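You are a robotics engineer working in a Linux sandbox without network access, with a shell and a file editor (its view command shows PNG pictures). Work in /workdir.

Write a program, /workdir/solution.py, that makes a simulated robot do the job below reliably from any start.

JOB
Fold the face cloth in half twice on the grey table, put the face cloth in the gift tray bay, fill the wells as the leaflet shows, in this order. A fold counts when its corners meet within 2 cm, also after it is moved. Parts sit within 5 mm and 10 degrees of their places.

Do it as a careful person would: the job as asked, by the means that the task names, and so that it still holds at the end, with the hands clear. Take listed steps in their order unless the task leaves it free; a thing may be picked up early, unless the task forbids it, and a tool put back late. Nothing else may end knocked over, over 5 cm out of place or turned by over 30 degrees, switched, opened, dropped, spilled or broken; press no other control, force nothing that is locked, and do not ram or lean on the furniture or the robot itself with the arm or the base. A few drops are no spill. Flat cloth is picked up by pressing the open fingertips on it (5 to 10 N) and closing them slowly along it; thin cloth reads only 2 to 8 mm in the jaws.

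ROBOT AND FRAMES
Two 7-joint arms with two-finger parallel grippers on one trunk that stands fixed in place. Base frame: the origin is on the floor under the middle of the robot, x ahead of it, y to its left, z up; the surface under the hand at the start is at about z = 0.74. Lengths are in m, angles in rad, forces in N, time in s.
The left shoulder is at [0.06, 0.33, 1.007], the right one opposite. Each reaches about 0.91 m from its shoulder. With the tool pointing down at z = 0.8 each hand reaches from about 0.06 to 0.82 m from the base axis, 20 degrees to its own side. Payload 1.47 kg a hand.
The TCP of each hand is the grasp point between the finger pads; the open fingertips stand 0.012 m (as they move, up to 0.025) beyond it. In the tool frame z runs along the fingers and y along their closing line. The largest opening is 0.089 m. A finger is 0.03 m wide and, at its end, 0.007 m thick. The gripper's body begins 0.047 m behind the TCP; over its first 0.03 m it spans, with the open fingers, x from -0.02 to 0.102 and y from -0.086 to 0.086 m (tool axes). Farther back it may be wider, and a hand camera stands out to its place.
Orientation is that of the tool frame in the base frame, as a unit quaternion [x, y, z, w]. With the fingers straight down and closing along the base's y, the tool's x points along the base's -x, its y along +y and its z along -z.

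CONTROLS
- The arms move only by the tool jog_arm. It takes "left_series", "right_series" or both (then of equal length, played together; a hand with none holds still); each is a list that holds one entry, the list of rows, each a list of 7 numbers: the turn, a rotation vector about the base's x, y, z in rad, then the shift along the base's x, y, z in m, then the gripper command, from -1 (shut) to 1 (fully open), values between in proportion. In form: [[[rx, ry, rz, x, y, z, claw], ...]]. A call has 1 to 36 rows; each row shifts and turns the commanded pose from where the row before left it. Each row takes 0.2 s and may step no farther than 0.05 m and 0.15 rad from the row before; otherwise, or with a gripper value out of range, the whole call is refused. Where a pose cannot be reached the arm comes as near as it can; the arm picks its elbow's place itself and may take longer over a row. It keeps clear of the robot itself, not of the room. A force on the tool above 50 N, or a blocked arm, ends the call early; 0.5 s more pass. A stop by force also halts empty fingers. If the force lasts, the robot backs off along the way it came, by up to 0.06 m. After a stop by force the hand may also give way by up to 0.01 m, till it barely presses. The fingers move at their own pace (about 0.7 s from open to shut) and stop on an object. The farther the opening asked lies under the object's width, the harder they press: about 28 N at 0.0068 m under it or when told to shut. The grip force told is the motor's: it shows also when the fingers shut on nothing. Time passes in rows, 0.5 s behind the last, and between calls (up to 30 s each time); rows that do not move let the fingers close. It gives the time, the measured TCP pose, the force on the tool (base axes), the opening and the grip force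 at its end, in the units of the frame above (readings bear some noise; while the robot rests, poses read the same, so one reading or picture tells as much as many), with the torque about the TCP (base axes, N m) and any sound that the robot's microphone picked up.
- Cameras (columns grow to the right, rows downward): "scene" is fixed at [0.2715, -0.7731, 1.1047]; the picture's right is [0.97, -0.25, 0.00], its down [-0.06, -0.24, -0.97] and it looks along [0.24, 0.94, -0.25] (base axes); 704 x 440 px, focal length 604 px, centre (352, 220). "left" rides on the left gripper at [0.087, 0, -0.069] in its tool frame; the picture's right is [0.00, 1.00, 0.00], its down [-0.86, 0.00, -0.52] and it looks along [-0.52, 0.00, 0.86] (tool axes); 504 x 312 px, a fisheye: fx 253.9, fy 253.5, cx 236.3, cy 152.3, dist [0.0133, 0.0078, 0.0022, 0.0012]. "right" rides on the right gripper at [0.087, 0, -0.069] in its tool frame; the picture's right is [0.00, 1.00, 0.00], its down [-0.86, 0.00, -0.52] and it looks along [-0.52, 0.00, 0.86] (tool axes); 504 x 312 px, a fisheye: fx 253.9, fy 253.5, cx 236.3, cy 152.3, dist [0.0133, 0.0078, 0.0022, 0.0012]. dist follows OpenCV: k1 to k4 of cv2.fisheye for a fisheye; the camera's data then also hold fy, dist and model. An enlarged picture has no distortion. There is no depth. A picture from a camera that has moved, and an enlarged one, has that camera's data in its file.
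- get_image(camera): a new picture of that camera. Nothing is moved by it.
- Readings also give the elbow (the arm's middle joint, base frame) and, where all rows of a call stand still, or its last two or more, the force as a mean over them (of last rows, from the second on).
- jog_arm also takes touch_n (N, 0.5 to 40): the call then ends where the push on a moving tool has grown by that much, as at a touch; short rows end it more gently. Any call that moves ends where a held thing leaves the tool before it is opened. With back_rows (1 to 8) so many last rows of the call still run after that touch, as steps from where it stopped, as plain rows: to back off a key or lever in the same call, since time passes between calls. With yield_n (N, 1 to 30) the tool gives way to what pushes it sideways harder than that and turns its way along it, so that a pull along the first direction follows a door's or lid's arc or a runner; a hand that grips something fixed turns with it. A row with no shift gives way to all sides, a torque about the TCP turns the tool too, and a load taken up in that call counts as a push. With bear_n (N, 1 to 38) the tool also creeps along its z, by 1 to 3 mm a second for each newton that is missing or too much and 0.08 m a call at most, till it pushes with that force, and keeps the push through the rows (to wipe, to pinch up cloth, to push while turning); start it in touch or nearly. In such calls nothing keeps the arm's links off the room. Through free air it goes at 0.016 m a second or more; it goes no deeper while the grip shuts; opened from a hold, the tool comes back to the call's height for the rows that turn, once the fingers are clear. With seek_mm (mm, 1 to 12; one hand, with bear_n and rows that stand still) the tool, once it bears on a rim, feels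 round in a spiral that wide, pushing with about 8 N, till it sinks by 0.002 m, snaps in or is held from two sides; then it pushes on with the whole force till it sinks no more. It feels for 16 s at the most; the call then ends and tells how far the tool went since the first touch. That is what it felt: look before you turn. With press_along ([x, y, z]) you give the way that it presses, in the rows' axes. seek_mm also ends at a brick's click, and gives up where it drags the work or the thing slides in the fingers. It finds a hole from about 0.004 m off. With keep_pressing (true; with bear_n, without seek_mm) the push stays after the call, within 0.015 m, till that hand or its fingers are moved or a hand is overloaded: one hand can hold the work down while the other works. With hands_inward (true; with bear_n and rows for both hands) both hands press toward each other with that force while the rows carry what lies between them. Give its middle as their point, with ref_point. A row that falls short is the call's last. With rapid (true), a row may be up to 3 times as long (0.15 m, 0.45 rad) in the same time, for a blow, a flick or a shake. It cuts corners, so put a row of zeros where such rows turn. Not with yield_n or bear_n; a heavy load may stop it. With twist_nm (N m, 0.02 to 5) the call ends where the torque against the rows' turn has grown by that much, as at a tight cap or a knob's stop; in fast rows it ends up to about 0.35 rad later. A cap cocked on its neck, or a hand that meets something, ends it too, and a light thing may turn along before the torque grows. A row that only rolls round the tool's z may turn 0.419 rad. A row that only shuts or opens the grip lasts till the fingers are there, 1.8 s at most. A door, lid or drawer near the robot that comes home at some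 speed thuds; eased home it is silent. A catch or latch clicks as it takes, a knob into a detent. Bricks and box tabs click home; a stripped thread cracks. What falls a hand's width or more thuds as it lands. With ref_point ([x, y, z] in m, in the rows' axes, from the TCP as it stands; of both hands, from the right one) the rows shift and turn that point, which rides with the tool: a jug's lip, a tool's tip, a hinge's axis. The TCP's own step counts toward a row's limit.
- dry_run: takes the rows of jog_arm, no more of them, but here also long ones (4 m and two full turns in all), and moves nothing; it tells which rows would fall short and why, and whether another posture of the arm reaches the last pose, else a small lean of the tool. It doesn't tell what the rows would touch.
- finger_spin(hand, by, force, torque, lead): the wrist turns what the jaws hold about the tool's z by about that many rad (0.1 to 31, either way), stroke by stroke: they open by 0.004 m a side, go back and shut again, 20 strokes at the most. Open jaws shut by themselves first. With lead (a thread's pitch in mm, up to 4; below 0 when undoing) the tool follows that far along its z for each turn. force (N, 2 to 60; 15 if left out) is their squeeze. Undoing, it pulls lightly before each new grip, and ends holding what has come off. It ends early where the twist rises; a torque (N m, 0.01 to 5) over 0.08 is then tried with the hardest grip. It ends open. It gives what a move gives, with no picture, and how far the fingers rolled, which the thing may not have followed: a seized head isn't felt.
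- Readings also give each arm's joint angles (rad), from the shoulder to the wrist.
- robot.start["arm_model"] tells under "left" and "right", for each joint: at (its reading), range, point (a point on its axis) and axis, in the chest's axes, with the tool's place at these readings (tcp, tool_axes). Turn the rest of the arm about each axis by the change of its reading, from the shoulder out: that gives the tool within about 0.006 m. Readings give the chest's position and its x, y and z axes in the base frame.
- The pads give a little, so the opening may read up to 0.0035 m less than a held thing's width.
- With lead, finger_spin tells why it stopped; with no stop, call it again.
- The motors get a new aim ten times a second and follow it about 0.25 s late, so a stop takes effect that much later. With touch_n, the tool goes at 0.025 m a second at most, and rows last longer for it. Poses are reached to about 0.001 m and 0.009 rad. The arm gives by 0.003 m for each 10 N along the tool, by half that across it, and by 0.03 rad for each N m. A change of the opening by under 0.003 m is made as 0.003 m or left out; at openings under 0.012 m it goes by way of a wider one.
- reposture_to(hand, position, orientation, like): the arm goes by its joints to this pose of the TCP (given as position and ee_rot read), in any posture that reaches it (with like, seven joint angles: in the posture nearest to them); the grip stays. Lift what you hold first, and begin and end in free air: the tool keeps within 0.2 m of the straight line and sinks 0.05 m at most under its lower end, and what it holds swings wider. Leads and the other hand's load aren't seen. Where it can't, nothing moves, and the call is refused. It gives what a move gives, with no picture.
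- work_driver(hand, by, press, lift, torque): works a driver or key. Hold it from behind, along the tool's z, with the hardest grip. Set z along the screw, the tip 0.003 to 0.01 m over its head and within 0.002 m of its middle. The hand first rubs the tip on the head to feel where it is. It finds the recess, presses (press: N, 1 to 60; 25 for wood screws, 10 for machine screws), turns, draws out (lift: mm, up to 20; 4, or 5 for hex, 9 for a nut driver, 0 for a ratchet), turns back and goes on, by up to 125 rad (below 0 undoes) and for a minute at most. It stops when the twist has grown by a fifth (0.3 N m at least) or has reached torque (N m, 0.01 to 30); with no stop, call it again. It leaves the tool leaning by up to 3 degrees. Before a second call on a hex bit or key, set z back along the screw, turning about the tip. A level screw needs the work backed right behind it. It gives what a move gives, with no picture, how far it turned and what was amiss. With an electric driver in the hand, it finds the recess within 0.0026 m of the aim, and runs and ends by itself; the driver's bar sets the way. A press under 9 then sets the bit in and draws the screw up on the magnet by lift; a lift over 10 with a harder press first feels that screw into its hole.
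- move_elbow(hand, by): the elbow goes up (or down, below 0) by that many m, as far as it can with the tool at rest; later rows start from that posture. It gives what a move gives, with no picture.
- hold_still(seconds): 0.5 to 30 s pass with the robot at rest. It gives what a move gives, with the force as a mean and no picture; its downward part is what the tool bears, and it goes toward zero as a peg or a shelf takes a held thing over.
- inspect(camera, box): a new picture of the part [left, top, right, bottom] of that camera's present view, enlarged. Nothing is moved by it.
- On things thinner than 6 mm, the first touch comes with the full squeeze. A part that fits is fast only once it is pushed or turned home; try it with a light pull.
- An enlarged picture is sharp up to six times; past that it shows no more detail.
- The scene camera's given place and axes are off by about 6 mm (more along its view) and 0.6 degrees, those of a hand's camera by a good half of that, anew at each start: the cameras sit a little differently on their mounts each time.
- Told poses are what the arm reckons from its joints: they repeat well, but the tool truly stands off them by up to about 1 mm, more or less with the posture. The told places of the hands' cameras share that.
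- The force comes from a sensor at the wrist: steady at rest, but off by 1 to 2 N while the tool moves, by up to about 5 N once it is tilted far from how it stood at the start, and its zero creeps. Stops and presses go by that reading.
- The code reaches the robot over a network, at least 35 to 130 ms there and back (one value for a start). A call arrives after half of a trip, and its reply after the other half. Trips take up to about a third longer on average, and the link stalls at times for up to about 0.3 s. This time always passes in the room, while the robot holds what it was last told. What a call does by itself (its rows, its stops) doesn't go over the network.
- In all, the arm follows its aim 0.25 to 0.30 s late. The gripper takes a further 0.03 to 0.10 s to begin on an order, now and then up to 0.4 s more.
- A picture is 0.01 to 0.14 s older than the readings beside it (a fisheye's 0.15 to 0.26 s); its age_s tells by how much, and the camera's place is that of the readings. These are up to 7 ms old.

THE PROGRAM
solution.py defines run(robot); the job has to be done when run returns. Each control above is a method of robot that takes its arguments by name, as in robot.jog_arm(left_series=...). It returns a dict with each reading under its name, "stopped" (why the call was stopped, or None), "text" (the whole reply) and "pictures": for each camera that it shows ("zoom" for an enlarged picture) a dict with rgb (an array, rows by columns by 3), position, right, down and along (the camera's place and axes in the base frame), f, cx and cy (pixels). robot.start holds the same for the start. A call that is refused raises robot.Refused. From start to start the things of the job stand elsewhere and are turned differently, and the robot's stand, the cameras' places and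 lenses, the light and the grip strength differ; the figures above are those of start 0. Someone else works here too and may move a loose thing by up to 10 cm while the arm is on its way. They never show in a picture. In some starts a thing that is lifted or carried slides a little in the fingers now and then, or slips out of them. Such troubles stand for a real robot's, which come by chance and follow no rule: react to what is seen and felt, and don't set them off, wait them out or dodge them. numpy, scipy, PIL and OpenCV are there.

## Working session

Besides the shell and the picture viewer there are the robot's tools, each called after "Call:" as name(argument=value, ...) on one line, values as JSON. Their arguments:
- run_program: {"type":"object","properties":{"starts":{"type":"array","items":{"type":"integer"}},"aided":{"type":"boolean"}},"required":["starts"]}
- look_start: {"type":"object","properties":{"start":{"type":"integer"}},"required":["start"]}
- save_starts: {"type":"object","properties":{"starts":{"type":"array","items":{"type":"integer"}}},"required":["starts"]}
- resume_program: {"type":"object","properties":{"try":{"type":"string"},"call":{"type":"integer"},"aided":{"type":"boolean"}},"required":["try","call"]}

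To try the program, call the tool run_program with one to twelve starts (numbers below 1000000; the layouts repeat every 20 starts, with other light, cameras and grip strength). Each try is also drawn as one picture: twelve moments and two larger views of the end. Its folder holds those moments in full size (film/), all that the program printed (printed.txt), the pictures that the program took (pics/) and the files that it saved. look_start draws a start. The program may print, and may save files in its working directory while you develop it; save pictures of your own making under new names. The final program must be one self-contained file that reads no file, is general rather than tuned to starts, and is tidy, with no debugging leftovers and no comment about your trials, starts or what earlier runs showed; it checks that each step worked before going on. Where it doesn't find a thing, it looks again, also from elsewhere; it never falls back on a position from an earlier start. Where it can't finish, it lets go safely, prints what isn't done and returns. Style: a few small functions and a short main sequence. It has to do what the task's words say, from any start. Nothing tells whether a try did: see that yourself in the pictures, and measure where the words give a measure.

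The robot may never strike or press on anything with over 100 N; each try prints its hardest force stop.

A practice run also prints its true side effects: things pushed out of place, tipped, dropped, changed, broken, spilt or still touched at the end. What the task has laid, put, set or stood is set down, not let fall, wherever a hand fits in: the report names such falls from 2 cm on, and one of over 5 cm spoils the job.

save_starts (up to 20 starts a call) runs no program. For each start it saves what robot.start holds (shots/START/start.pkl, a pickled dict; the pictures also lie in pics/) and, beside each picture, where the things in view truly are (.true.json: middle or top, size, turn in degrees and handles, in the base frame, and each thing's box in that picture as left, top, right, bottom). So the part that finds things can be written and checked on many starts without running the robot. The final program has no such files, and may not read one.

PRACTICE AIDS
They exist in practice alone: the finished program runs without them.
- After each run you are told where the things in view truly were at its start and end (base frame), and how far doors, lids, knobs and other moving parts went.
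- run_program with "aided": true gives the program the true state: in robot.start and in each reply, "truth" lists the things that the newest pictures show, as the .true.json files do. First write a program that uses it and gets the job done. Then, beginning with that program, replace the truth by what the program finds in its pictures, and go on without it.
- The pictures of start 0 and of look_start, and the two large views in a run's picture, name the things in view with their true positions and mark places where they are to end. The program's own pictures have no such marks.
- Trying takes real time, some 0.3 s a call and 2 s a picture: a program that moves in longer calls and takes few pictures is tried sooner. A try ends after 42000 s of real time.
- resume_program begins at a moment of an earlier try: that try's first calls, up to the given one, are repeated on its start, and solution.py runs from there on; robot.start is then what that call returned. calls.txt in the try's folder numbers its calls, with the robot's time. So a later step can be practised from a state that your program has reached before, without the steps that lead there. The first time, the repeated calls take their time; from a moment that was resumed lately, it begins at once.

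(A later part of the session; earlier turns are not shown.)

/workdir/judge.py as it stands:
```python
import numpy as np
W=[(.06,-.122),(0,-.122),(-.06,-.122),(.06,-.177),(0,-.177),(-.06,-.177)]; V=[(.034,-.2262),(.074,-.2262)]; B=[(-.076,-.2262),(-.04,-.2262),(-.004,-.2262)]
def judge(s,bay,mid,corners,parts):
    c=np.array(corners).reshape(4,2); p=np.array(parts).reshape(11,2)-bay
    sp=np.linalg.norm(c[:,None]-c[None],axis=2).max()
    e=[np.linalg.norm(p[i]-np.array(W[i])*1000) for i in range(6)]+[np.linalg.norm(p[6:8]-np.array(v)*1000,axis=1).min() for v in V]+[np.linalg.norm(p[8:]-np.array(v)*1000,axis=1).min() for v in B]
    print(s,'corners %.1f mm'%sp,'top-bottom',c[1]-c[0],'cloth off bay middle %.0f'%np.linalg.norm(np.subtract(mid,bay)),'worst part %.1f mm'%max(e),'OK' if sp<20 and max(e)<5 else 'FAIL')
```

Call:
run_program(starts=[1000,1001,1002,1003,1004,1005,1006,1007,1008,1009,1010,1011])

```text
start 1000: the program ran to its end; ended at 591 s after 389 calls; force stops 0; side effects: none; picture: runs/053_start1000/film.png
truly, at the start (base frame, m): face cloth middle [0.56, 0.334, 0.76], its own corners [[0.576, 0.407, 0.743], [0.504, 0.344, 0.743], [0.536, 0.193, 0.743], [0.662, 0.394, 0.744]], 36% lying open; grey table top [0.709, 0.311, 0.74], turned -90.0 degrees; gift tray bay top [0.626, 0.091, 0.744], turned -90.0 degrees; yellow guest soap middle [0.447, 0.114, 0.752], turned 146.0 degrees; orange guest soap middle [0.39, 0.038, 0.752], turned 7.0 degrees; red guest soap middle [0.371, 0.165, 0.752], turned -144.0 degrees; purple guest soap middle [0.429, -0.128, 0.752], turned -21.0 degrees; blue guest soap middle [0.405, -0.046, 0.752], turned -168.0 degrees; green guest soap middle [0.49, -0.047, 0.752], turned 87.0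 degrees; bath oil vial middle [0.432, 0.182, 0.774], turned 108.0 degrees; bath oil vial middle [0.367, -0.132, 0.774], turned -144.0 degrees; lip balm stick middle [0.492, 0.181, 0.772], turned 75.0 degrees; lip balm stick middle [0.473, 0.042, 0.772], turned -123.0 degrees; lip balm stick middle [0.347, -0.022, 0.772], turned 83.0 degrees; gift tray middle [0.626, 0.013, 0.752], turned -90.0 degrees; yellow soap strip middle [0.599, -0.236, 0.747], turned -1.0 degrees
truly, at the end (base frame, m): face cloth middle [0.627, 0.09, 0.756], its own corners [[0.691, 0.156, 0.748], [0.689, 0.149, 0.768], [0.687, 0.163, 0.763], [0.688, 0.161, 0.757]], 26% lying open; grey table top [0.709, 0.311, 0.74], turned -90.0 degrees; gift tray bay top [0.627, 0.091, 0.744], turned -90.0 degrees; yellow guest soap middle [0.688, -0.031, 0.756], turned 91.0 degrees; orange guest soap middle [0.628, -0.03, 0.756], turned -58.0 degrees; red guest soap middle [0.567, -0.03, 0.756], turned -88.0 degrees; purple guest soap middle [0.687, -0.086, 0.756], turned -31.0 degrees; blue guest soap middle [0.628, -0.086, 0.756], turned -153.0 degrees; green guest soap middle [0.568, -0.085, 0.756], turned 90.0 degrees; bath oil vial middle [0.661, -0.135, 0.778], turned 108.0 degrees; bath oil vial middle [0.701, -0.135, 0.778], turned -144.0 degrees; lip balm stick middle [0.552, -0.136, 0.776], turned 79.0 degrees; lip balm stick middle [0.624, -0.135, 0.776], turned -123.0 degrees; lip balm stick middle [0.587, -0.136, 0.776], turned 83.0 degrees; blue soap strip middle [0.599, -0.41, 0.747], turned 0.0 degrees; red soap strip middle [0.599, -0.454, 0.747], turned 1.0 degrees
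A carried part slipped out or met something.

start 1001: the program ran to its end; ended at 492 s after 327 calls; force stops 0; side effects: none; picture: runs/053_start1001/film.png
truly, at the start (base frame, m): face cloth middle [0.66, 0.234, 0.76], its own corners [[0.676, 0.307, 0.743], [0.604, 0.244, 0.743], [0.636, 0.092, 0.743], [0.762, 0.294, 0.744]], 36% lying open; grey table top [0.809, 0.211, 0.74], turned -90.0 degrees; gift tray bay top [0.726, -0.01, 0.744], turned -90.0 degrees; yellow guest soap middle [0.579, 0.034, 0.752], turned 156.0 degrees; orange guest soap middle [0.525, -0.276, 0.752], turned 79.0 degrees; red guest soap middle [0.568, 0.101, 0.752], turned -31.0 degrees; purple guest soap middle [0.497, 0.105, 0.752], turned -23.0 degrees; blue guest soap middle [0.516, -0.14, 0.752], turned 87.0 degrees; green guest soap middle [0.54, -0.045, 0.752], turned -143.0 degrees; bath oil vial middle [0.569, -0.222, 0.774], turned 165.0 degrees; bath oil vial middle [0.47, -0.245, 0.774], turned 148.0 degrees; lip balm stick middle [0.568, -0.128, 0.772], turned 81.0 degrees; lip balm stick middle [0.462, -0.183, 0.772], turned -126.0 degrees; lip balm stick middle [0.463, -0.071, 0.772], turned 82.0 degrees; yellow soap strip middle [0.699, -0.336, 0.747], turned -1.0 degrees; purple soap strip middle [0.699, -0.38, 0.747], turned 0.0 degrees
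truly, at the end (base frame, m): face cloth middle [0.73, -0.003, 0.756], its own corners [[0.789, 0.066, 0.748], [0.784, 0.06, 0.767], [0.785, 0.074, 0.764], [0.786, 0.072, 0.758]], 26% lying open; grey table top [0.809, 0.211, 0.74], turned -90.0 degrees; gift tray bay top [0.726, -0.009, 0.744], turned -90.0 degrees; yellow guest soap middle [0.786, -0.131, 0.756], turned 152.0 degrees; orange guest soap middle [0.726, -0.132, 0.756], turned 59.0 degrees; red guest soap middle [0.664, -0.132, 0.756], turned -1.0 degrees; purple guest soap middle [0.786, -0.186, 0.756], turned -27.0 degrees; blue guest soap middle [0.727, -0.187, 0.756], turned 92.0 degrees; green guest soap middle [0.666, -0.187, 0.756], turned -150.0 degrees; bath oil vial middle [0.8, -0.236, 0.778], turned 164.0 degrees; bath oil vial middle [0.759, -0.236, 0.778], turned 148.0 degrees; lip balm stick middle [0.721, -0.235, 0.776], turned 81.0 degrees; lip balm stick middle [0.686, -0.236, 0.776], turned -125.0 degrees; lip balm stick middle [0.65, -0.235, 0.776], turned 81.0 degrees; green soap strip middle [0.699, -0.423, 0.747], turned 1.0 degrees; orange soap strip middle [0.699, -0.467, 0.747], turned -1.0 degrees

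start 1002: the program ran to its end; ended at 539 s after 359 calls; force stops 0; side effects: none; picture: runs/053_start1002/film.png
truly, at the start (base frame, m): face cloth middle [0.61, 0.284, 0.76], its own corners [[0.626, 0.357, 0.743], [0.554, 0.294, 0.743], [0.586, 0.143, 0.743], [0.712, 0.344, 0.744]], 36% lying open; grey table top [0.759, 0.261, 0.74], turned -90.0 degrees; gift tray bay top [0.676, 0.041, 0.744], turned -90.0 degrees; yellow guest soap middle [0.409, 0.197, 0.752], turned 153.0 degrees; orange guest soap middle [0.458, 0.011, 0.752], turned 97.0 degrees; red guest soap middle [0.521, 0.134, 0.752], turned 71.0 degrees; purple guest soap middle [0.533, -0.155, 0.752], turned 90.0 degrees; blue guest soap middle [0.467, -0.161, 0.752], turned 133.0 degrees; green guest soap middle [0.528, -0.061, 0.752], turned -51.0 degrees; bath oil vial middle [0.436, 0.096, 0.774], turned -52.0 degrees; bath oil vial middle [0.423, -0.103, 0.774], turned 77.0 degrees; lip balm stick middle [0.435, -0.046, 0.772], turned 33.0 degrees; lip balm stick middle [0.508, -0.003, 0.772], turned -85.0 degrees; lip balm stick middle [0.47, -0.1, 0.772], turned 134.0 degrees; yellow soap strip middle [0.649, -0.286, 0.747], turned -1.0 degrees; purple soap strip middle [0.649, -0.329, 0.747], turned 0.0 degrees
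truly, at the end (base frame, m): face cloth middle [0.676, 0.044, 0.757], its own corners [[0.74, 0.104, 0.748], [0.738, 0.107, 0.767], [0.737, 0.119, 0.762], [0.736, 0.112, 0.756]], 26% lying open; grey table top [0.759, 0.261, 0.74], turned -90.0 degrees; gift tray bay top [0.676, 0.041, 0.744], turned -90.0 degrees; yellow guest soap middle [0.736, -0.081, 0.756], turned 121.0 degrees; orange guest soap middle [0.677, -0.081, 0.756], turned 62.0 degrees; red guest soap middle [0.616, -0.082, 0.756], turned 61.0 degrees; purple guest soap middle [0.737, -0.136, 0.756], turned 91.0 degrees; blue guest soap middle [0.675, -0.137, 0.756], turned 178.0 degrees; green guest soap middle [0.615, -0.137, 0.756], turned -31.0 degrees; bath oil vial middle [0.709, -0.185, 0.778], turned -52.0 degrees; bath oil vial middle [0.749, -0.186, 0.778], turned 76.0 degrees; lip balm stick middle [0.6, -0.185, 0.776], turned 33.0 degrees; lip balm stick middle [0.636, -0.185, 0.776], turned -85.0 degrees; lip balm stick middle [0.673, -0.186, 0.776], turned 133.0 degrees; orange soap strip middle [0.649, -0.416, 0.747], turned -1.0 degrees; blue soap strip middle [0.649, -0.46, 0.747], turned 0.0 degrees

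start 1003: the program ran to its end; ended at 533 s after 357 calls; force stops 0; side effects: none; picture: runs/053_start1003/film.png
truly, at the start (base frame, m): face cloth middle [0.61, 0.384, 0.76], its own corners [[0.626, 0.457, 0.743], [0.554, 0.394, 0.743], [0.586, 0.243, 0.743], [0.712, 0.444, 0.744]], 36% lying open; grey table top [0.759, 0.361, 0.74], turned -90.0 degrees; gift tray bay top [0.676, 0.141, 0.744], turned -90.0 degrees; yellow guest soap middle [0.463, 0.241, 0.752], turned -67.0 degrees; orange guest soap middle [0.444, -0.084, 0.752], turned -134.0 degrees; red guest soap middle [0.509, 0.168, 0.752], turned 169.0 degrees; purple guest soap middle [0.524, 0.06, 0.752], turned 170.0 degrees; blue guest soap middle [0.428, 0.052, 0.752], turned -47.0 degrees; green guest soap middle [0.528, 0.244, 0.752], turned -91.0 degrees; bath oil vial middle [0.411, 0.139, 0.774], turned 178.0 degrees; bath oil vial middle [0.436, -0.019, 0.774], turned 98.0 degrees; lip balm stick middle [0.4, 0.233, 0.772], turned -170.0 degrees; lip balm stick middle [0.442, 0.181, 0.772], turned -96.0 degrees; lip balm stick middle [0.479, -0.017, 0.772], turned 16.0 degrees; yellow soap strip middle [0.649, -0.186, 0.747], turned -1.0 degrees; purple soap strip middle [0.649, -0.229, 0.747], turned 0.0 degrees
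truly, at the end (base frame, m): face cloth middle [0.677, 0.146, 0.757], its own corners [[0.736, 0.216, 0.748], [0.744, 0.203, 0.766], [0.74, 0.218, 0.762], [0.733, 0.22, 0.755]], 26% lying open; grey table top [0.759, 0.361, 0.74], turned -90.0 degrees; gift tray bay top [0.678, 0.141, 0.744], turned -90.0 degrees; yellow guest soap middle [0.738, 0.02, 0.756], turned -93.0 degrees; orange guest soap middle [0.678, 0.019, 0.756], turned -179.0 degrees; red guest soap middle [0.619, 0.018, 0.756], turned 153.0 degrees; purple guest soap middle [0.738, -0.036, 0.756], turned -180.0 degrees; blue guest soap middle [0.679, -0.035, 0.756], turned -93.0 degrees; green guest soap middle [0.618, -0.035, 0.756], turned -126.0 degrees; bath oil vial middle [0.711, -0.085, 0.778], turned 167.0 degrees; bath oil vial middle [0.752, -0.086, 0.778], turned 97.0 degrees; lip balm stick middle [0.638, -0.085, 0.776], turned -169.0 degrees; lip balm stick middle [0.602, -0.086, 0.776], turned -96.0 degrees; lip balm stick middle [0.675, -0.085, 0.776], turned 15.0 degrees; green soap strip middle [0.649, -0.447, 0.747], turned -1.0 degrees; red soap strip middle [0.649, -0.403, 0.747], turned 1.0 degrees

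start 1004: the program ran to its end; ended at 560 s after 379 calls; force stops 0; side effects: none; picture: runs/053_start1004/film.png
truly, at the start (base frame, m): face cloth middle [0.51, 0.184, 0.76], its own corners [[0.526, 0.257, 0.743], [0.454, 0.194, 0.743], [0.486, 0.042, 0.743], [0.612, 0.244, 0.744]], 36% lying open; grey table top [0.659, 0.161, 0.74], turned -90.0 degrees; gift tray bay top [0.576, -0.06, 0.744], turned -90.0 degrees; yellow guest soap middle [0.304, 0.12, 0.752], turned 173.0 degrees; orange guest soap middle [0.34, -0.091, 0.752], turned 80.0 degrees; red guest soap middle [0.394, -0.003, 0.752], turned 126.0 degrees; purple guest soap middle [0.425, -0.269, 0.752], turned 109.0 degrees; blue guest soap middle [0.35, -0.251, 0.752], turned -59.0 degrees; green guest soap middle [0.406, -0.13, 0.752], turned -99.0 degrees; bath oil vial middle [0.4, -0.072, 0.774], turned -99.0 degrees; bath oil vial middle [0.325, -0.312, 0.774], turned 28.0 degrees; lip balm stick middle [0.397, -0.183, 0.772], turned 25.0 degrees; lip balm stick middle [0.355, -0.148, 0.772], turned -122.0 degrees; lip balm stick middle [0.45, -0.201, 0.772], turned -94.0 degrees; yellow soap strip middle [0.549, -0.386, 0.747], turned -1.0 degrees; purple soap strip middle [0.549, -0.43, 0.747], turned 0.0 degrees
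truly, at the end (base frame, m): face cloth middle [0.578, -0.054, 0.756], its own corners [[0.641, 0.012, 0.748], [0.637, 0.006, 0.767], [0.64, 0.019, 0.764], [0.639, 0.018, 0.757]], 26% lying open; grey table top [0.659, 0.161, 0.74], turned -90.0 degrees; gift tray bay top [0.577, -0.059, 0.744], turned -90.0 degrees; yellow guest soap middle [0.638, -0.182, 0.756], turned 177.0 degrees; orange guest soap middle [0.578, -0.181, 0.756], turned 30.0 degrees; red guest soap middle [0.517, -0.181, 0.756], turned -179.0 degrees; purple guest soap middle [0.637, -0.236, 0.756], turned 89.0 degrees; blue guest soap middle [0.577, -0.236, 0.756], turned -89.0 degrees; green guest soap middle [0.518, -0.236, 0.756], turned -150.0 degrees; bath oil vial middle [0.611, -0.284, 0.778], turned -101.0 degrees; bath oil vial middle [0.651, -0.285, 0.778], turned 27.0 degrees; lip balm stick middle [0.536, -0.285, 0.776], turned 25.0 degrees; lip balm stick middle [0.502, -0.286, 0.776], turned -122.0 degrees; lip balm stick middle [0.574, -0.286, 0.776], turned -95.0 degrees; purple soap strip middle [0.549, -0.43, 0.747], turned 0.0 degrees; green soap strip middle [0.549, -0.473, 0.747], turned 1.0 degrees
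A carried part slipped out or met something.

start 1005: the program ran to its end; ended at 497 s after 324 calls; force stops 0; side effects: none; picture: runs/053_start1005/film.png
truly, at the start (base frame, m): face cloth middle [0.66, 0.334, 0.76], its own corners [[0.676, 0.407, 0.743], [0.604, 0.344, 0.743], [0.636, 0.193, 0.743], [0.762, 0.394, 0.744]], 36% lying open; grey table top [0.809, 0.311, 0.74], turned -90.0 degrees; gift tray bay top [0.726, 0.091, 0.744], turned -90.0 degrees; yellow guest soap middle [0.448, 0.199, 0.752], turned -61.0 degrees; orange guest soap middle [0.483, 0.058, 0.752], turned 109.0 degrees; red guest soap middle [0.527, 0.186, 0.752], turned 51.0 degrees; purple guest soap middle [0.5, -0.133, 0.752], turned 105.0 degrees; blue guest soap middle [0.58, 0.029, 0.752], turned -26.0 degrees; green guest soap middle [0.569, -0.047, 0.752], turned -19.0 degrees; bath oil vial middle [0.53, 0.118, 0.774], turned -94.0 degrees; bath oil vial middle [0.505, -0.079, 0.774], turned -17.0 degrees; lip balm stick middle [0.487, 0.116, 0.772], turned -113.0 degrees; lip balm stick middle [0.557, -0.124, 0.772], turned 95.0 degrees; lip balm stick middle [0.505, -0.008, 0.772], turned 20.0 degrees; gift tray middle [0.726, 0.013, 0.752], turned -90.0 degrees; yellow soap strip middle [0.699, -0.236, 0.747], turned -1.0 degrees
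truly, at the end (base frame, m): face cloth middle [0.727, 0.095, 0.757], its own corners [[0.788, 0.159, 0.748], [0.789, 0.157, 0.767], [0.788, 0.171, 0.762], [0.786, 0.164, 0.755]], 26% lying open; grey table top [0.809, 0.311, 0.74], turned -90.0 degrees; gift tray bay top [0.726, 0.091, 0.744], turned -90.0 degrees; yellow guest soap middle [0.788, -0.031, 0.756], turned -61.0 degrees; orange guest soap middle [0.727, -0.031, 0.756], turned 29.0 degrees; red guest soap middle [0.666, -0.03, 0.756], turned 2.0 degrees; purple guest soap middle [0.787, -0.086, 0.756], turned 60.0 degrees; blue guest soap middle [0.727, -0.086, 0.756], turned -31.0 degrees; green guest soap middle [0.666, -0.085, 0.756], turned -28.0 degrees; bath oil vial middle [0.761, -0.134, 0.778], turned -95.0 degrees; bath oil vial middle [0.8, -0.136, 0.778], turned -18.0 degrees; lip balm stick middle [0.651, -0.136, 0.776], turned -113.0 degrees; lip balm stick middle [0.723, -0.136, 0.776], turned 95.0 degrees; lip balm stick middle [0.686, -0.136, 0.776], turned 20.0 degrees; blue soap strip middle [0.699, -0.41, 0.747], turned 0.0 degrees; red soap strip middle [0.699, -0.453, 0.747], turned 1.0 degrees

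start 1006: the program ran to its end; ended at 580 s after 378 calls; force stops 0; side effects: none; picture: runs/053_start1006/film.png
truly, at the start (base frame, m): face cloth middle [0.66, 0.334, 0.76], its own corners [[0.676, 0.407, 0.743], [0.604, 0.344, 0.743], [0.636, 0.193, 0.743], [0.762, 0.394, 0.744]], 36% lying open; grey table top [0.809, 0.311, 0.74], turned -90.0 degrees; gift tray bay top [0.726, 0.091, 0.744], turned -90.0 degrees; yellow guest soap middle [0.476, 0.134, 0.752], turned 97.0 degrees; orange guest soap middle [0.54, 0.046, 0.752], turned -81.0 degrees; red guest soap middle [0.571, 0.127, 0.752], turned -24.0 degrees; purple guest soap middle [0.586, -0.137, 0.752], turned -163.0 degrees; blue guest soap middle [0.459, -0.03, 0.752], turned 6.0 degrees; green guest soap middle [0.557, -0.02, 0.752], turned -103.0 degrees; bath oil vial middle [0.53, -0.085, 0.774], turned 2.0 degrees; bath oil vial middle [0.457, -0.141, 0.774], turned 156.0 degrees; lip balm stick middle [0.555, 0.197, 0.772], turned 36.0 degrees; lip balm stick middle [0.511, -0.165, 0.772], turned -50.0 degrees; lip balm stick middle [0.462, 0.083, 0.772], turned -50.0 degrees; yellow soap strip middle [0.699, -0.236, 0.747], turned -1.0 degrees; purple soap strip middle [0.699, -0.279, 0.747], turned 0.0 degrees
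truly, at the end (base frame, m): face cloth middle [0.724, 0.096, 0.758], its own corners [[0.79, 0.155, 0.749], [0.79, 0.159, 0.767], [0.785, 0.172, 0.76], [0.782, 0.164, 0.754]], 26% lying open; grey table top [0.809, 0.311, 0.74], turned -90.0 degrees; gift tray bay top [0.727, 0.091, 0.744], turned -90.0 degrees; yellow guest soap middle [0.787, -0.031, 0.756], turned 32.0 degrees; orange guest soap middle [0.727, -0.03, 0.756], turned -31.0 degrees; red guest soap middle [0.668, -0.031, 0.756], turned -63.0 degrees; purple guest soap middle [0.788, -0.085, 0.756], turned -152.0 degrees; blue guest soap middle [0.728, -0.086, 0.756], turned 2.0 degrees; green guest soap middle [0.668, -0.086, 0.756], turned -117.0 degrees; bath oil vial middle [0.8, -0.135, 0.778], turned 2.0 degrees; bath oil vial middle [0.762, -0.136, 0.778], turned 155.0 degrees; lip balm stick middle [0.65, -0.136, 0.776], turned 32.0 degrees; lip balm stick middle [0.724, -0.135, 0.776], turned -50.0 degrees; lip balm stick middle [0.688, -0.136, 0.776], turned -49.0 degrees; blue soap strip middle [0.699, -0.41, 0.747], turned 0.0 degrees; red soap strip middle [0.699, -0.453, 0.747], turned 1.0 degrees

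start 1007: the program ran to its end; ended at 496 s after 328 calls; force stops 0; side effects: none; picture: runs/053_start1007/film.png
truly, at the start (base frame, m): face cloth middle [0.56, 0.284, 0.76], its own corners [[0.576, 0.357, 0.743], [0.504, 0.294, 0.743], [0.536, 0.142, 0.743], [0.662, 0.344, 0.744]], 36% lying open; grey table top [0.709, 0.261, 0.74], turned -90.0 degrees; gift tray bay top [0.626, 0.04, 0.744], turned -90.0 degrees; yellow guest soap middle [0.475, 0.143, 0.752], turned -92.0 degrees; orange guest soap middle [0.374, -0.003, 0.752], turned -148.0 degrees; red guest soap middle [0.407, 0.144, 0.752], turned 48.0 degrees; purple guest soap middle [0.473, -0.158, 0.752], turned 107.0 degrees; blue guest soap middle [0.41, -0.125, 0.752], turned 88.0 degrees; green guest soap middle [0.479, 0.007, 0.752], turned 90.0 degrees; bath oil vial middle [0.424, 0.071, 0.774], turned -85.0 degrees; bath oil vial middle [0.365, -0.183, 0.774], turned 40.0 degrees; lip balm stick middle [0.459, -0.042, 0.772], turned 154.0 degrees; lip balm stick middle [0.43, 0.016, 0.772], turned -109.0 degrees; lip balm stick middle [0.4, -0.076, 0.772], turned 54.0 degrees; gift tray middle [0.626, -0.037, 0.752], turned -90.0 degrees; yellow soap strip middle [0.599, -0.286, 0.747], turned -1.0 degrees
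truly, at the end (base frame, m): face cloth middle [0.627, 0.044, 0.757], its own corners [[0.696, 0.1, 0.749], [0.688, 0.105, 0.767], [0.69, 0.117, 0.762], [0.692, 0.111, 0.756]], 27% lying open; grey table top [0.709, 0.261, 0.74], turned -90.0 degrees; gift tray bay top [0.626, 0.041, 0.744], turned -90.0 degrees; yellow guest soap middle [0.687, -0.082, 0.756], turned -93.0 degrees; orange guest soap middle [0.627, -0.08, 0.756], turned -118.0 degrees; red guest soap middle [0.566, -0.081, 0.756], turned 88.0 degrees; purple guest soap middle [0.685, -0.136, 0.756], turned 116.0 degrees; blue guest soap middle [0.628, -0.136, 0.756], turned 27.0 degrees; green guest soap middle [0.567, -0.136, 0.756], turned 59.0 degrees; bath oil vial middle [0.659, -0.185, 0.778], turned -45.0 degrees; bath oil vial middle [0.7, -0.185, 0.778], turned 39.0 degrees; lip balm stick middle [0.621, -0.185, 0.776], turned 153.0 degrees; lip balm stick middle [0.549, -0.185, 0.776], turned -109.0 degrees; lip balm stick middle [0.587, -0.186, 0.776], turned 53.0 degrees; orange soap strip middle [0.599, -0.417, 0.747], turned -1.0 degrees; blue soap strip middle [0.599, -0.46, 0.747], turned 0.0 degrees

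start 1008: the program ran to its end; ended at 590 s after 385 calls; force stops 0; side effects: none; picture: runs/053_start1008/film.png
truly, at the start (base frame, m): face cloth middle [0.61, 0.234, 0.76], its own corners [[0.626, 0.307, 0.743], [0.554, 0.244, 0.743], [0.586, 0.093, 0.743], [0.712, 0.294, 0.744]], 36% lying open; grey table top [0.759, 0.211, 0.74], turned -90.0 degrees; gift tray bay top [0.676, -0.009, 0.744], turned -90.0 degrees; yellow guest soap middle [0.492, 0.019, 0.752], turned 163.0 degrees; orange guest soap middle [0.412, -0.001, 0.752], turned 79.0 degrees; red guest soap middle [0.521, 0.103, 0.752], turned 167.0 degrees; purple guest soap middle [0.441, -0.249, 0.752], turned -121.0 degrees; blue guest soap middle [0.433, -0.171, 0.752], turned -123.0 degrees; green guest soap middle [0.484, -0.107, 0.752], turned 81.0 degrees; bath oil vial middle [0.405, 0.172, 0.774], turned -11.0 degrees; bath oil vial middle [0.512, -0.037, 0.774], turned -44.0 degrees; lip balm stick middle [0.521, -0.229, 0.772], turned -156.0 degrees; lip balm stick middle [0.533, -0.104, 0.772], turned 28.0 degrees; lip balm stick middle [0.427, -0.096, 0.772], turned 53.0 degrees; yellow soap strip middle [0.649, -0.336, 0.747], turned -1.0 degrees; purple soap strip middle [0.649, -0.379, 0.747], turned 0.0 degrees
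truly, at the end (base frame, m): face cloth middle [0.681, -0.004, 0.757], its own corners [[0.744, 0.058, 0.747], [0.74, 0.058, 0.767], [0.744, 0.072, 0.763], [0.744, 0.066, 0.757]], 27% lying open; grey table top [0.759, 0.211, 0.74], turned -90.0 degrees; gift tray bay top [0.677, -0.009, 0.744], turned -90.0 degrees; yellow guest soap middle [0.738, -0.13, 0.756], turned -148.0 degrees; orange guest soap middle [0.678, -0.13, 0.756], turned -2.0 degrees; red guest soap middle [0.618, -0.131, 0.756], turned -177.0 degrees; purple guest soap middle [0.738, -0.186, 0.756], turned -121.0 degrees; blue guest soap middle [0.678, -0.185, 0.756], turned -93.0 degrees; green guest soap middle [0.617, -0.186, 0.756], turned 61.0 degrees; bath oil vial middle [0.711, -0.234, 0.778], turned -11.0 degrees; bath oil vial middle [0.751, -0.235, 0.778], turned -44.0 degrees; lip balm stick middle [0.672, -0.234, 0.776], turned -156.0 degrees; lip balm stick middle [0.637, -0.236, 0.776], turned 28.0 degrees; lip balm stick middle [0.602, -0.235, 0.776], turned 53.0 degrees; green soap strip middle [0.649, -0.423, 0.747], turned 1.0 degrees; orange soap strip middle [0.649, -0.466, 0.747], turned -1.0 degrees

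start 1009: the program ran to its end; ended at 493 s after 344 calls; force stops 0; side effects: none; picture: runs/053_start1009/film.png
truly, at the start (base frame, m): face cloth middle [0.56, 0.284, 0.76], its own corners [[0.576, 0.357, 0.743], [0.504, 0.294, 0.743], [0.536, 0.143, 0.743], [0.662, 0.344, 0.744]], 36% lying open; grey table top [0.709, 0.261, 0.74], turned -90.0 degrees; gift tray bay top [0.626, 0.041, 0.744], turned -90.0 degrees; yellow guest soap middle [0.485, 0.047, 0.752], turned 71.0 degrees; orange guest soap middle [0.379, -0.011, 0.752], turned -50.0 degrees; red guest soap middle [0.346, 0.123, 0.752], turned 153.0 degrees; purple guest soap middle [0.48, -0.149, 0.752], turned -2.0 degrees; blue guest soap middle [0.412, -0.16, 0.752], turned 104.0 degrees; green guest soap middle [0.423, -0.085, 0.752], turned -86.0 degrees; bath oil vial middle [0.419, 0.132, 0.774], turned 90.0 degrees; bath oil vial middle [0.351, -0.117, 0.774], turned -85.0 degrees; lip balm stick middle [0.486, 0.152, 0.772], turned -148.0 degrees; lip balm stick middle [0.472, 0.104, 0.772], turned -137.0 degrees; lip balm stick middle [0.478, -0.075, 0.772], turned 31.0 degrees; yellow soap strip middle [0.599, -0.286, 0.747], turned -1.0 degrees; purple soap strip middle [0.599, -0.33, 0.747], turned 0.0 degrees
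truly, at the end (base frame, m): face cloth middle [0.627, 0.043, 0.757], its own corners [[0.694, 0.1, 0.748], [0.686, 0.107, 0.766], [0.688, 0.118, 0.761], [0.689, 0.11, 0.755]], 27% lying open; grey table top [0.709, 0.261, 0.74], turned -90.0 degrees; gift tray bay top [0.627, 0.041, 0.744], turned -90.0 degrees; yellow guest soap middle [0.687, -0.081, 0.756], turned 97.0 degrees; orange guest soap middle [0.628, -0.08, 0.756], turned -61.0 degrees; red guest soap middle [0.568, -0.081, 0.756], turned 149.0 degrees; purple guest soap middle [0.686, -0.137, 0.756], turned 27.0 degrees; blue guest soap middle [0.626, -0.136, 0.756], turned 117.0 degrees; green guest soap middle [0.568, -0.137, 0.756], turned -91.0 degrees; bath oil vial middle [0.661, -0.186, 0.778], turned 89.0 degrees; bath oil vial middle [0.7, -0.186, 0.778], turned -86.0 degrees; lip balm stick middle [0.587, -0.186, 0.776], turned -143.0 degrees; lip balm stick middle [0.552, -0.187, 0.776], turned -137.0 degrees; lip balm stick middle [0.623, -0.186, 0.776], turned 32.0 degrees; orange soap strip middle [0.599, -0.417, 0.747], turned -1.0 degrees; blue soap strip middle [0.599, -0.46, 0.747], turned 0.0 degrees

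start 1010: the program ran to its end; ended at 583 s after 382 calls; force stops 0; side effects: none; picture: runs/053_start1010/film.png
truly, at the start (base frame, m): face cloth middle [0.51, 0.234, 0.76], its own corners [[0.526, 0.307, 0.743], [0.454, 0.244, 0.743], [0.486, 0.093, 0.743], [0.612, 0.294, 0.744]], 36% lying open; grey table top [0.659, 0.211, 0.74], turned -90.0 degrees; gift tray bay top [0.576, -0.009, 0.744], turned -90.0 degrees; yellow guest soap middle [0.422, 0.025, 0.752], turned 76.0 degrees; orange guest soap middle [0.343, 0.006, 0.752], turned -145.0 degrees; red guest soap middle [0.357, 0.084, 0.752], turned 97.0 degrees; purple guest soap middle [0.422, -0.217, 0.752], turned -167.0 degrees; blue guest soap middle [0.359, -0.186, 0.752], turned 91.0 degrees; green guest soap middle [0.365, -0.107, 0.752], turned 85.0 degrees; bath oil vial middle [0.442, 0.105, 0.774], turned 73.0 degrees; bath oil vial middle [0.405, -0.052, 0.774], turned -52.0 degrees; lip balm stick middle [0.307, 0.151, 0.772], turned 24.0 degrees; lip balm stick middle [0.305, -0.262, 0.772], turned 177.0 degrees; lip balm stick middle [0.303, -0.137, 0.772], turned -89.0 degrees; gift tray middle [0.576, -0.087, 0.752], turned -90.0 degrees; yellow soap strip middle [0.549, -0.336, 0.747], turned -1.0 degrees
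truly, at the end (base frame, m): face cloth middle [0.576, -0.006, 0.757], its own corners [[0.64, 0.054, 0.748], [0.635, 0.055, 0.767], [0.639, 0.067, 0.763], [0.639, 0.062, 0.757]], 26% lying open; grey table top [0.659, 0.211, 0.74], turned -90.0 degrees; gift tray bay top [0.576, -0.009, 0.744], turned -90.0 degrees; yellow guest soap middle [0.636, -0.131, 0.756], turned 92.0 degrees; orange guest soap middle [0.576, -0.131, 0.756], turned -89.0 degrees; red guest soap middle [0.516, -0.131, 0.756], turned 91.0 degrees; purple guest soap middle [0.637, -0.186, 0.756], turned -152.0 degrees; blue guest soap middle [0.577, -0.187, 0.756], turned 92.0 degrees; green guest soap middle [0.517, -0.187, 0.756], turned 82.0 degrees; bath oil vial middle [0.609, -0.235, 0.778], turned 73.0 degrees; bath oil vial middle [0.65, -0.235, 0.778], turned -52.0 degrees; lip balm stick middle [0.573, -0.236, 0.776], turned 39.0 degrees; lip balm stick middle [0.536, -0.236, 0.776], turned 177.0 degrees; lip balm stick middle [0.5, -0.235, 0.776], turned -89.0 degrees; green soap strip middle [0.549, -0.423, 0.747], turned 1.0 degrees; orange soap strip middle [0.549, -0.467, 0.747], turned -1.0 degrees

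start 1011: the program ran to its end; ended at 556 s after 387 calls; force stops 0; side effects: none; picture: runs/053_start1011/film.png
truly, at the start (base frame, m): face cloth middle [0.56, 0.234, 0.76], its own corners [[0.576, 0.307, 0.743], [0.504, 0.244, 0.743], [0.536, 0.092, 0.743], [0.662, 0.294, 0.744]], 36% lying open; grey table top [0.709, 0.211, 0.74], turned -90.0 degrees; gift tray bay top [0.626, -0.01, 0.744], turned -90.0 degrees; yellow guest soap middle [0.476, -0.032, 0.752], turned 1.0 degrees; orange guest soap middle [0.385, 0.022, 0.752], turned 155.0 degrees; red guest soap middle [0.362, 0.189, 0.752], turned -159.0 degrees; purple guest soap middle [0.472, 0.07, 0.752], turned 50.0 degrees; blue guest soap middle [0.411, -0.241, 0.752], turned -146.0 degrees; green guest soap middle [0.41, -0.069, 0.752], turned -4.0 degrees; bath oil vial middle [0.474, -0.232, 0.774], turned -50.0 degrees; bath oil vial middle [0.38, -0.131, 0.774], turned 3.0 degrees; lip balm stick middle [0.484, -0.185, 0.772], turned 3.0 degrees; lip balm stick middle [0.369, -0.178, 0.772], turned 106.0 degrees; lip balm stick middle [0.411, -0.175, 0.772], turned 35.0 degrees; yellow soap strip middle [0.599, -0.336, 0.747], turned -1.0 degrees; purple soap strip middle [0.599, -0.38, 0.747], turned 0.0 degrees
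truly, at the end (base frame, m): face cloth middle [0.625, -0.003, 0.757], its own corners [[0.686, 0.066, 0.747], [0.689, 0.057, 0.767], [0.684, 0.071, 0.763], [0.678, 0.072, 0.756]], 26% lying open; grey table top [0.709, 0.211, 0.74], turned -90.0 degrees; gift tray bay top [0.627, -0.009, 0.744], turned -90.0 degrees; yellow guest soap middle [0.688, -0.13, 0.756], turned -28.0 degrees; orange guest soap middle [0.628, -0.13, 0.756], turned 152.0 degrees; red guest soap middle [0.567, -0.131, 0.756], turned -149.0 degrees; purple guest soap middle [0.687, -0.186, 0.756], turned 60.0 degrees; blue guest soap middle [0.628, -0.186, 0.756], turned 149.0 degrees; green guest soap middle [0.568, -0.187, 0.756], turned -28.0 degrees; bath oil vial middle [0.701, -0.235, 0.778], turned -85.0 degrees; bath oil vial middle [0.662, -0.234, 0.778], turned -37.0 degrees; lip balm stick middle [0.623, -0.236, 0.776], turned 2.0 degrees; lip balm stick middle [0.552, -0.235, 0.776], turned 106.0 degrees; lip balm stick middle [0.588, -0.235, 0.776], turned 34.0 degrees; green soap strip middle [0.599, -0.423, 0.747], turned 1.0 degrees; orange soap strip middle [0.599, -0.467, 0.747], turned -1.0 degrees
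```

```bash
cd /workdir; cmp solution.py final_053.py && echo same; cat > j053.py <<'EOF'
from judge import judge
judge(1000,(627,91),(627,90),[691,156,689,149,687,163,688,161],[688,-31,628,-30,567,-30,687,-86,628,-86,568,-85,661,-135,701,-135,552,-136,624,-135,587,-136])
judge(1001,(726,-9),(730,-3),[789,66,784,60,785,74,786,72],[786,-131,726,-132,664,-132,786,-186,727,-187,666,-187,800,-236,759,-236,721,-235,686,-236,650,-235])
judge(1002,(676,41),(676,44),[740,104,738,107,737,119,736,112],[736,-81,677,-81,616,-82,737,-136,675,-137,615,-137,709,-185,749,-186,600,-185,636,-185,673,-186])
judge(1003,(678,141),(677,146),[736,216,744,203,740,218,733,220],[738,20,678,19,619,18,738,-36,679,-35,618,-35,711,-85,752,-86,638,-85,602,-86,675,-85])
judge(1004,(577,-59),(578,-54),[641,12,637,6,640,19,639,18],[638,-182,578,-181,517,-181,637,-236,577,-236,518,-236,611,-284,651,-285,536,-285,502,-286,574,-286])
judge(1005,(726,91),(727,95),[788,159,789,157,788,171,786,164],[788,-31,727,-31,666,-30,787,-86,727,-86,666,-85,761,-134,800,-136,651,-136,723,-136,686,-136])
judge(1006,(727,91),(724,96),[790,155,790,159,785,172,782,164],[787,-31,727,-30,668,-31,788,-85,728,-86,668,-86,800,-135,762,-136,650,-136,724,-135,688,-136])
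judge(1007,(626,41),(627,44),[696,100,688,105,690,117,692,111],[687,-82,627,-80,566,-81,685,-136,628,-136,567,-136,659,-185,700,-185,621,-185,549,-185,587,-186])
judge(1008,(677,-9),(681,-4),[744,58,740,58,744,72,744,66],[738,-130,678,-130,618,-131,738,-186,678,-185,617,-186,711,-234,751,-235,672,-234,637,-236,602,-235])
judge(1009,(627,41),(627,43),[694,100,686,107,688,118,689,110],[687,-81,628,-80,568,-81,686,-137,626,-136,568,-137,661,-186,700,-186,587,-186,552,-187,623,-186])
judge(1010,(576,-9),(576,-6),[640,54,635,55,639,67,639,62],[636,-131,576,-131,516,-131,637,-186,577,-187,517,-187,609,-235,650,-235,573,-236,536,-236,500,-235])
judge(1011,(627,-9),(625,-3),[686,66,689,57,684,71,678,72],[688,-130,628,-130,567,-131,687,-186,628,-186,568,-187,701,-235,662,-234,623,-236,552,-235,588,-235])
EOF
python3 j053.py; for d in runs/053_*; do echo "$d: $(cat $d/printed.txt | tr '\n' ' ')"; done; ls runs/053_start1003 runs/053_start1003/film | head -40; cat m3.py
```

```text
same
1000 corners 14.1 mm top-bottom [-2 -7] cloth off bay middle 1 worst part 1.4 mm OK
1001 corners 14.0 mm top-bottom [-5 -6] cloth off bay middle 7 worst part 2.2 mm OK
1002 corners 15.3 mm top-bottom [-2  3] cloth off bay middle 3 worst part 1.4 mm OK
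1003 corners 20.2 mm top-bottom [  8 -13] cloth off bay middle 5 worst part 1.4 mm FAIL
1004 corners 13.3 mm top-bottom [-4 -6] cloth off bay middle 5 worst part 1.4 mm OK
1005 corners 14.0 mm top-bottom [ 1 -2] cloth off bay middle 4 worst part 2.0 mm OK
1006 corners 17.7 mm top-bottom [0 4] cloth off bay middle 6 worst part 1.4 mm OK
1007 corners 18.0 mm top-bottom [-8  5] cloth off bay middle 3 worst part 2.0 mm OK
1008 corners 14.6 mm top-bottom [-4  0] cloth off bay middle 6 worst part 1.6 mm OK
1009 corners 19.0 mm top-bottom [-8  7] cloth off bay middle 2 worst part 2.1 mm OK
1010 corners 13.0 mm top-bottom [-5  1] cloth off bay middle 3 worst part 1.4 mm OK
1011 corners 18.6 mm top-bottom [ 3 -9] cloth off bay middle 6 worst part 1.6 mm OK
runs/053_start1000: A carried part slipped out or met something. 
runs/053_start1001: 
runs/053_start1002: 
runs/053_start1003: 
runs/053_start1004: A carried part slipped out or met something. 
runs/053_start1005: 
runs/053_start1006: 
runs/053_start1007: 
runs/053_start1008: 
runs/053_start1009: 
runs/053_start1010: 
runs/053_start1011: 
runs/053_start1003:
calls.txt
film
film.png
pics
printed.txt
solution.py

runs/053_start1003/film:
00_0s.png
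01_26s.png
02_50s.png
03_79s.png
04_103s.png
05_134s.png
06_168s.png
07_216s.png
08_271s.png
09_354s.png
10_442s.png
11_533s.png
import glob,cv2,numpy as np,json,sys
# python m3.py run first last size : montage of a plain run's pictures
d='runs/'+sys.argv[1]; a,b,S=map(int,sys.argv[2:5])
tiles=[]
for f in sorted(glob.glob(d+'/pics/*_zoom.png'),key=lambda f:int(f.split('/')[-1].split('_')[0])):
    n=int(f.split('/')[-1].split('_')[0])
    if a<=n<=b:
        im=cv2.imread(f); t=np.zeros((S,S,3),np.uint8); k=S/max(im.shape[:2]); r=cv2.resize(im,None,fx=k,fy=k,interpolation=cv2.INTER_AREA); t[:r.shape[0],:r.shape[1]]=r[:S,:S]
        cv2.putText(t,str(n),(3,18),0,0.6,(0,0,255),2); tiles.append(t)
C=1920//S
while len(tiles)%C: tiles.append(np.zeros((S,S,3),np.uint8))
cv2.imwrite('v/a.png',np.vstack([np.hstack(tiles[i:i+C]) for i in range(0,len(tiles),C)]))
```

```bash
cd /workdir; cmp solution.py final_053.py && echo same; wc -l solution.py; ls runs | tail -15; cat j053.py
```

```text
same
1683 solution.py
052_start353
052_start357
052_start359
053_start1000
053_start1001
053_start1002
053_start1003
053_start1004
053_start1005
053_start1006
053_start1007
053_start1008
053_start1009
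053_start1010
053_start1011
from judge import judge
judge(1000,(627,91),(627,90),[691,156,689,149,687,163,688,161],[688,-31,628,-30,567,-30,687,-86,628,-86,568,-85,661,-135,701,-135,552,-136,624,-135,587,-136])
judge(1001,(726,-9),(730,-3),[789,66,784,60,785,74,786,72],[786,-131,726,-132,664,-132,786,-186,727,-187,666,-187,800,-236,759,-236,721,-235,686,-236,650,-235])
judge(1002,(676,41),(676,44),[740,104,738,107,737,119,736,112],[736,-81,677,-81,616,-82,737,-136,675,-137,615,-137,709,-185,749,-186,600,-185,636,-185,673,-186])
judge(1003,(678,141),(677,146),[736,216,744,203,740,218,733,220],[738,20,678,19,619,18,738,-36,679,-35,618,-35,711,-85,752,-86,638,-85,602,-86,675,-85])
judge(1004,(577,-59),(578,-54),[641,12,637,6,640,19,639,18],[638,-182,578,-181,517,-181,637,-236,577,-236,518,-236,611,-284,651,-285,536,-285,502,-286,574,-286])
judge(1005,(726,91),(727,95),[788,159,789,157,788,171,786,164],[788,-31,727,-31,666,-30,787,-86,727,-86,666,-85,761,-134,800,-136,651,-136,723,-136,686,-136])
judge(1006,(727,91),(724,96),[790,155,790,159,785,172,782,164],[787,-31,727,-30,668,-31,788,-85,728,-86,668,-86,800,-135,762,-136,650,-136,724,-135,688,-136])
judge(1007,(626,41),(627,44),[696,100,688,105,690,117,692,111],[687,-82,627,-80,566,-81,685,-136,628,-136,567,-136,659,-185,700,-185,621,-185,549,-185,587,-186])
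judge(1008,(677,-9),(681,-4),[744,58,740,58,744,72,744,66],[738,-130,678,-130,618,-131,738,-186,678,-185,617,-186,711,-234,751,-235,672,-234,637,-236,602,-235])
judge(1009,(627,41),(627,43),[694,100,686,107,688,118,689,110],[687,-81,628,-80,568,-81,686,-137,626,-136,568,-137,661,-186,700,-186,587,-186,552,-187,623,-186])
judge(1010,(576,-9),(576,-6),[640,54,635,55,639,67,639,62],[636,-131,576,-131,516,-131,637,-186,577,-187,517,-187,609,-235,650,-235,573,-236,536,-236,500,-235])
judge(1011,(627,-9),(625,-3),[686,66,689,57,684,71,678,72],[688,-130,628,-130,567,-131,687,-186,628,-186,568,-187,701,-235,662,-234,623,-236,552,-235,588,-235])
```

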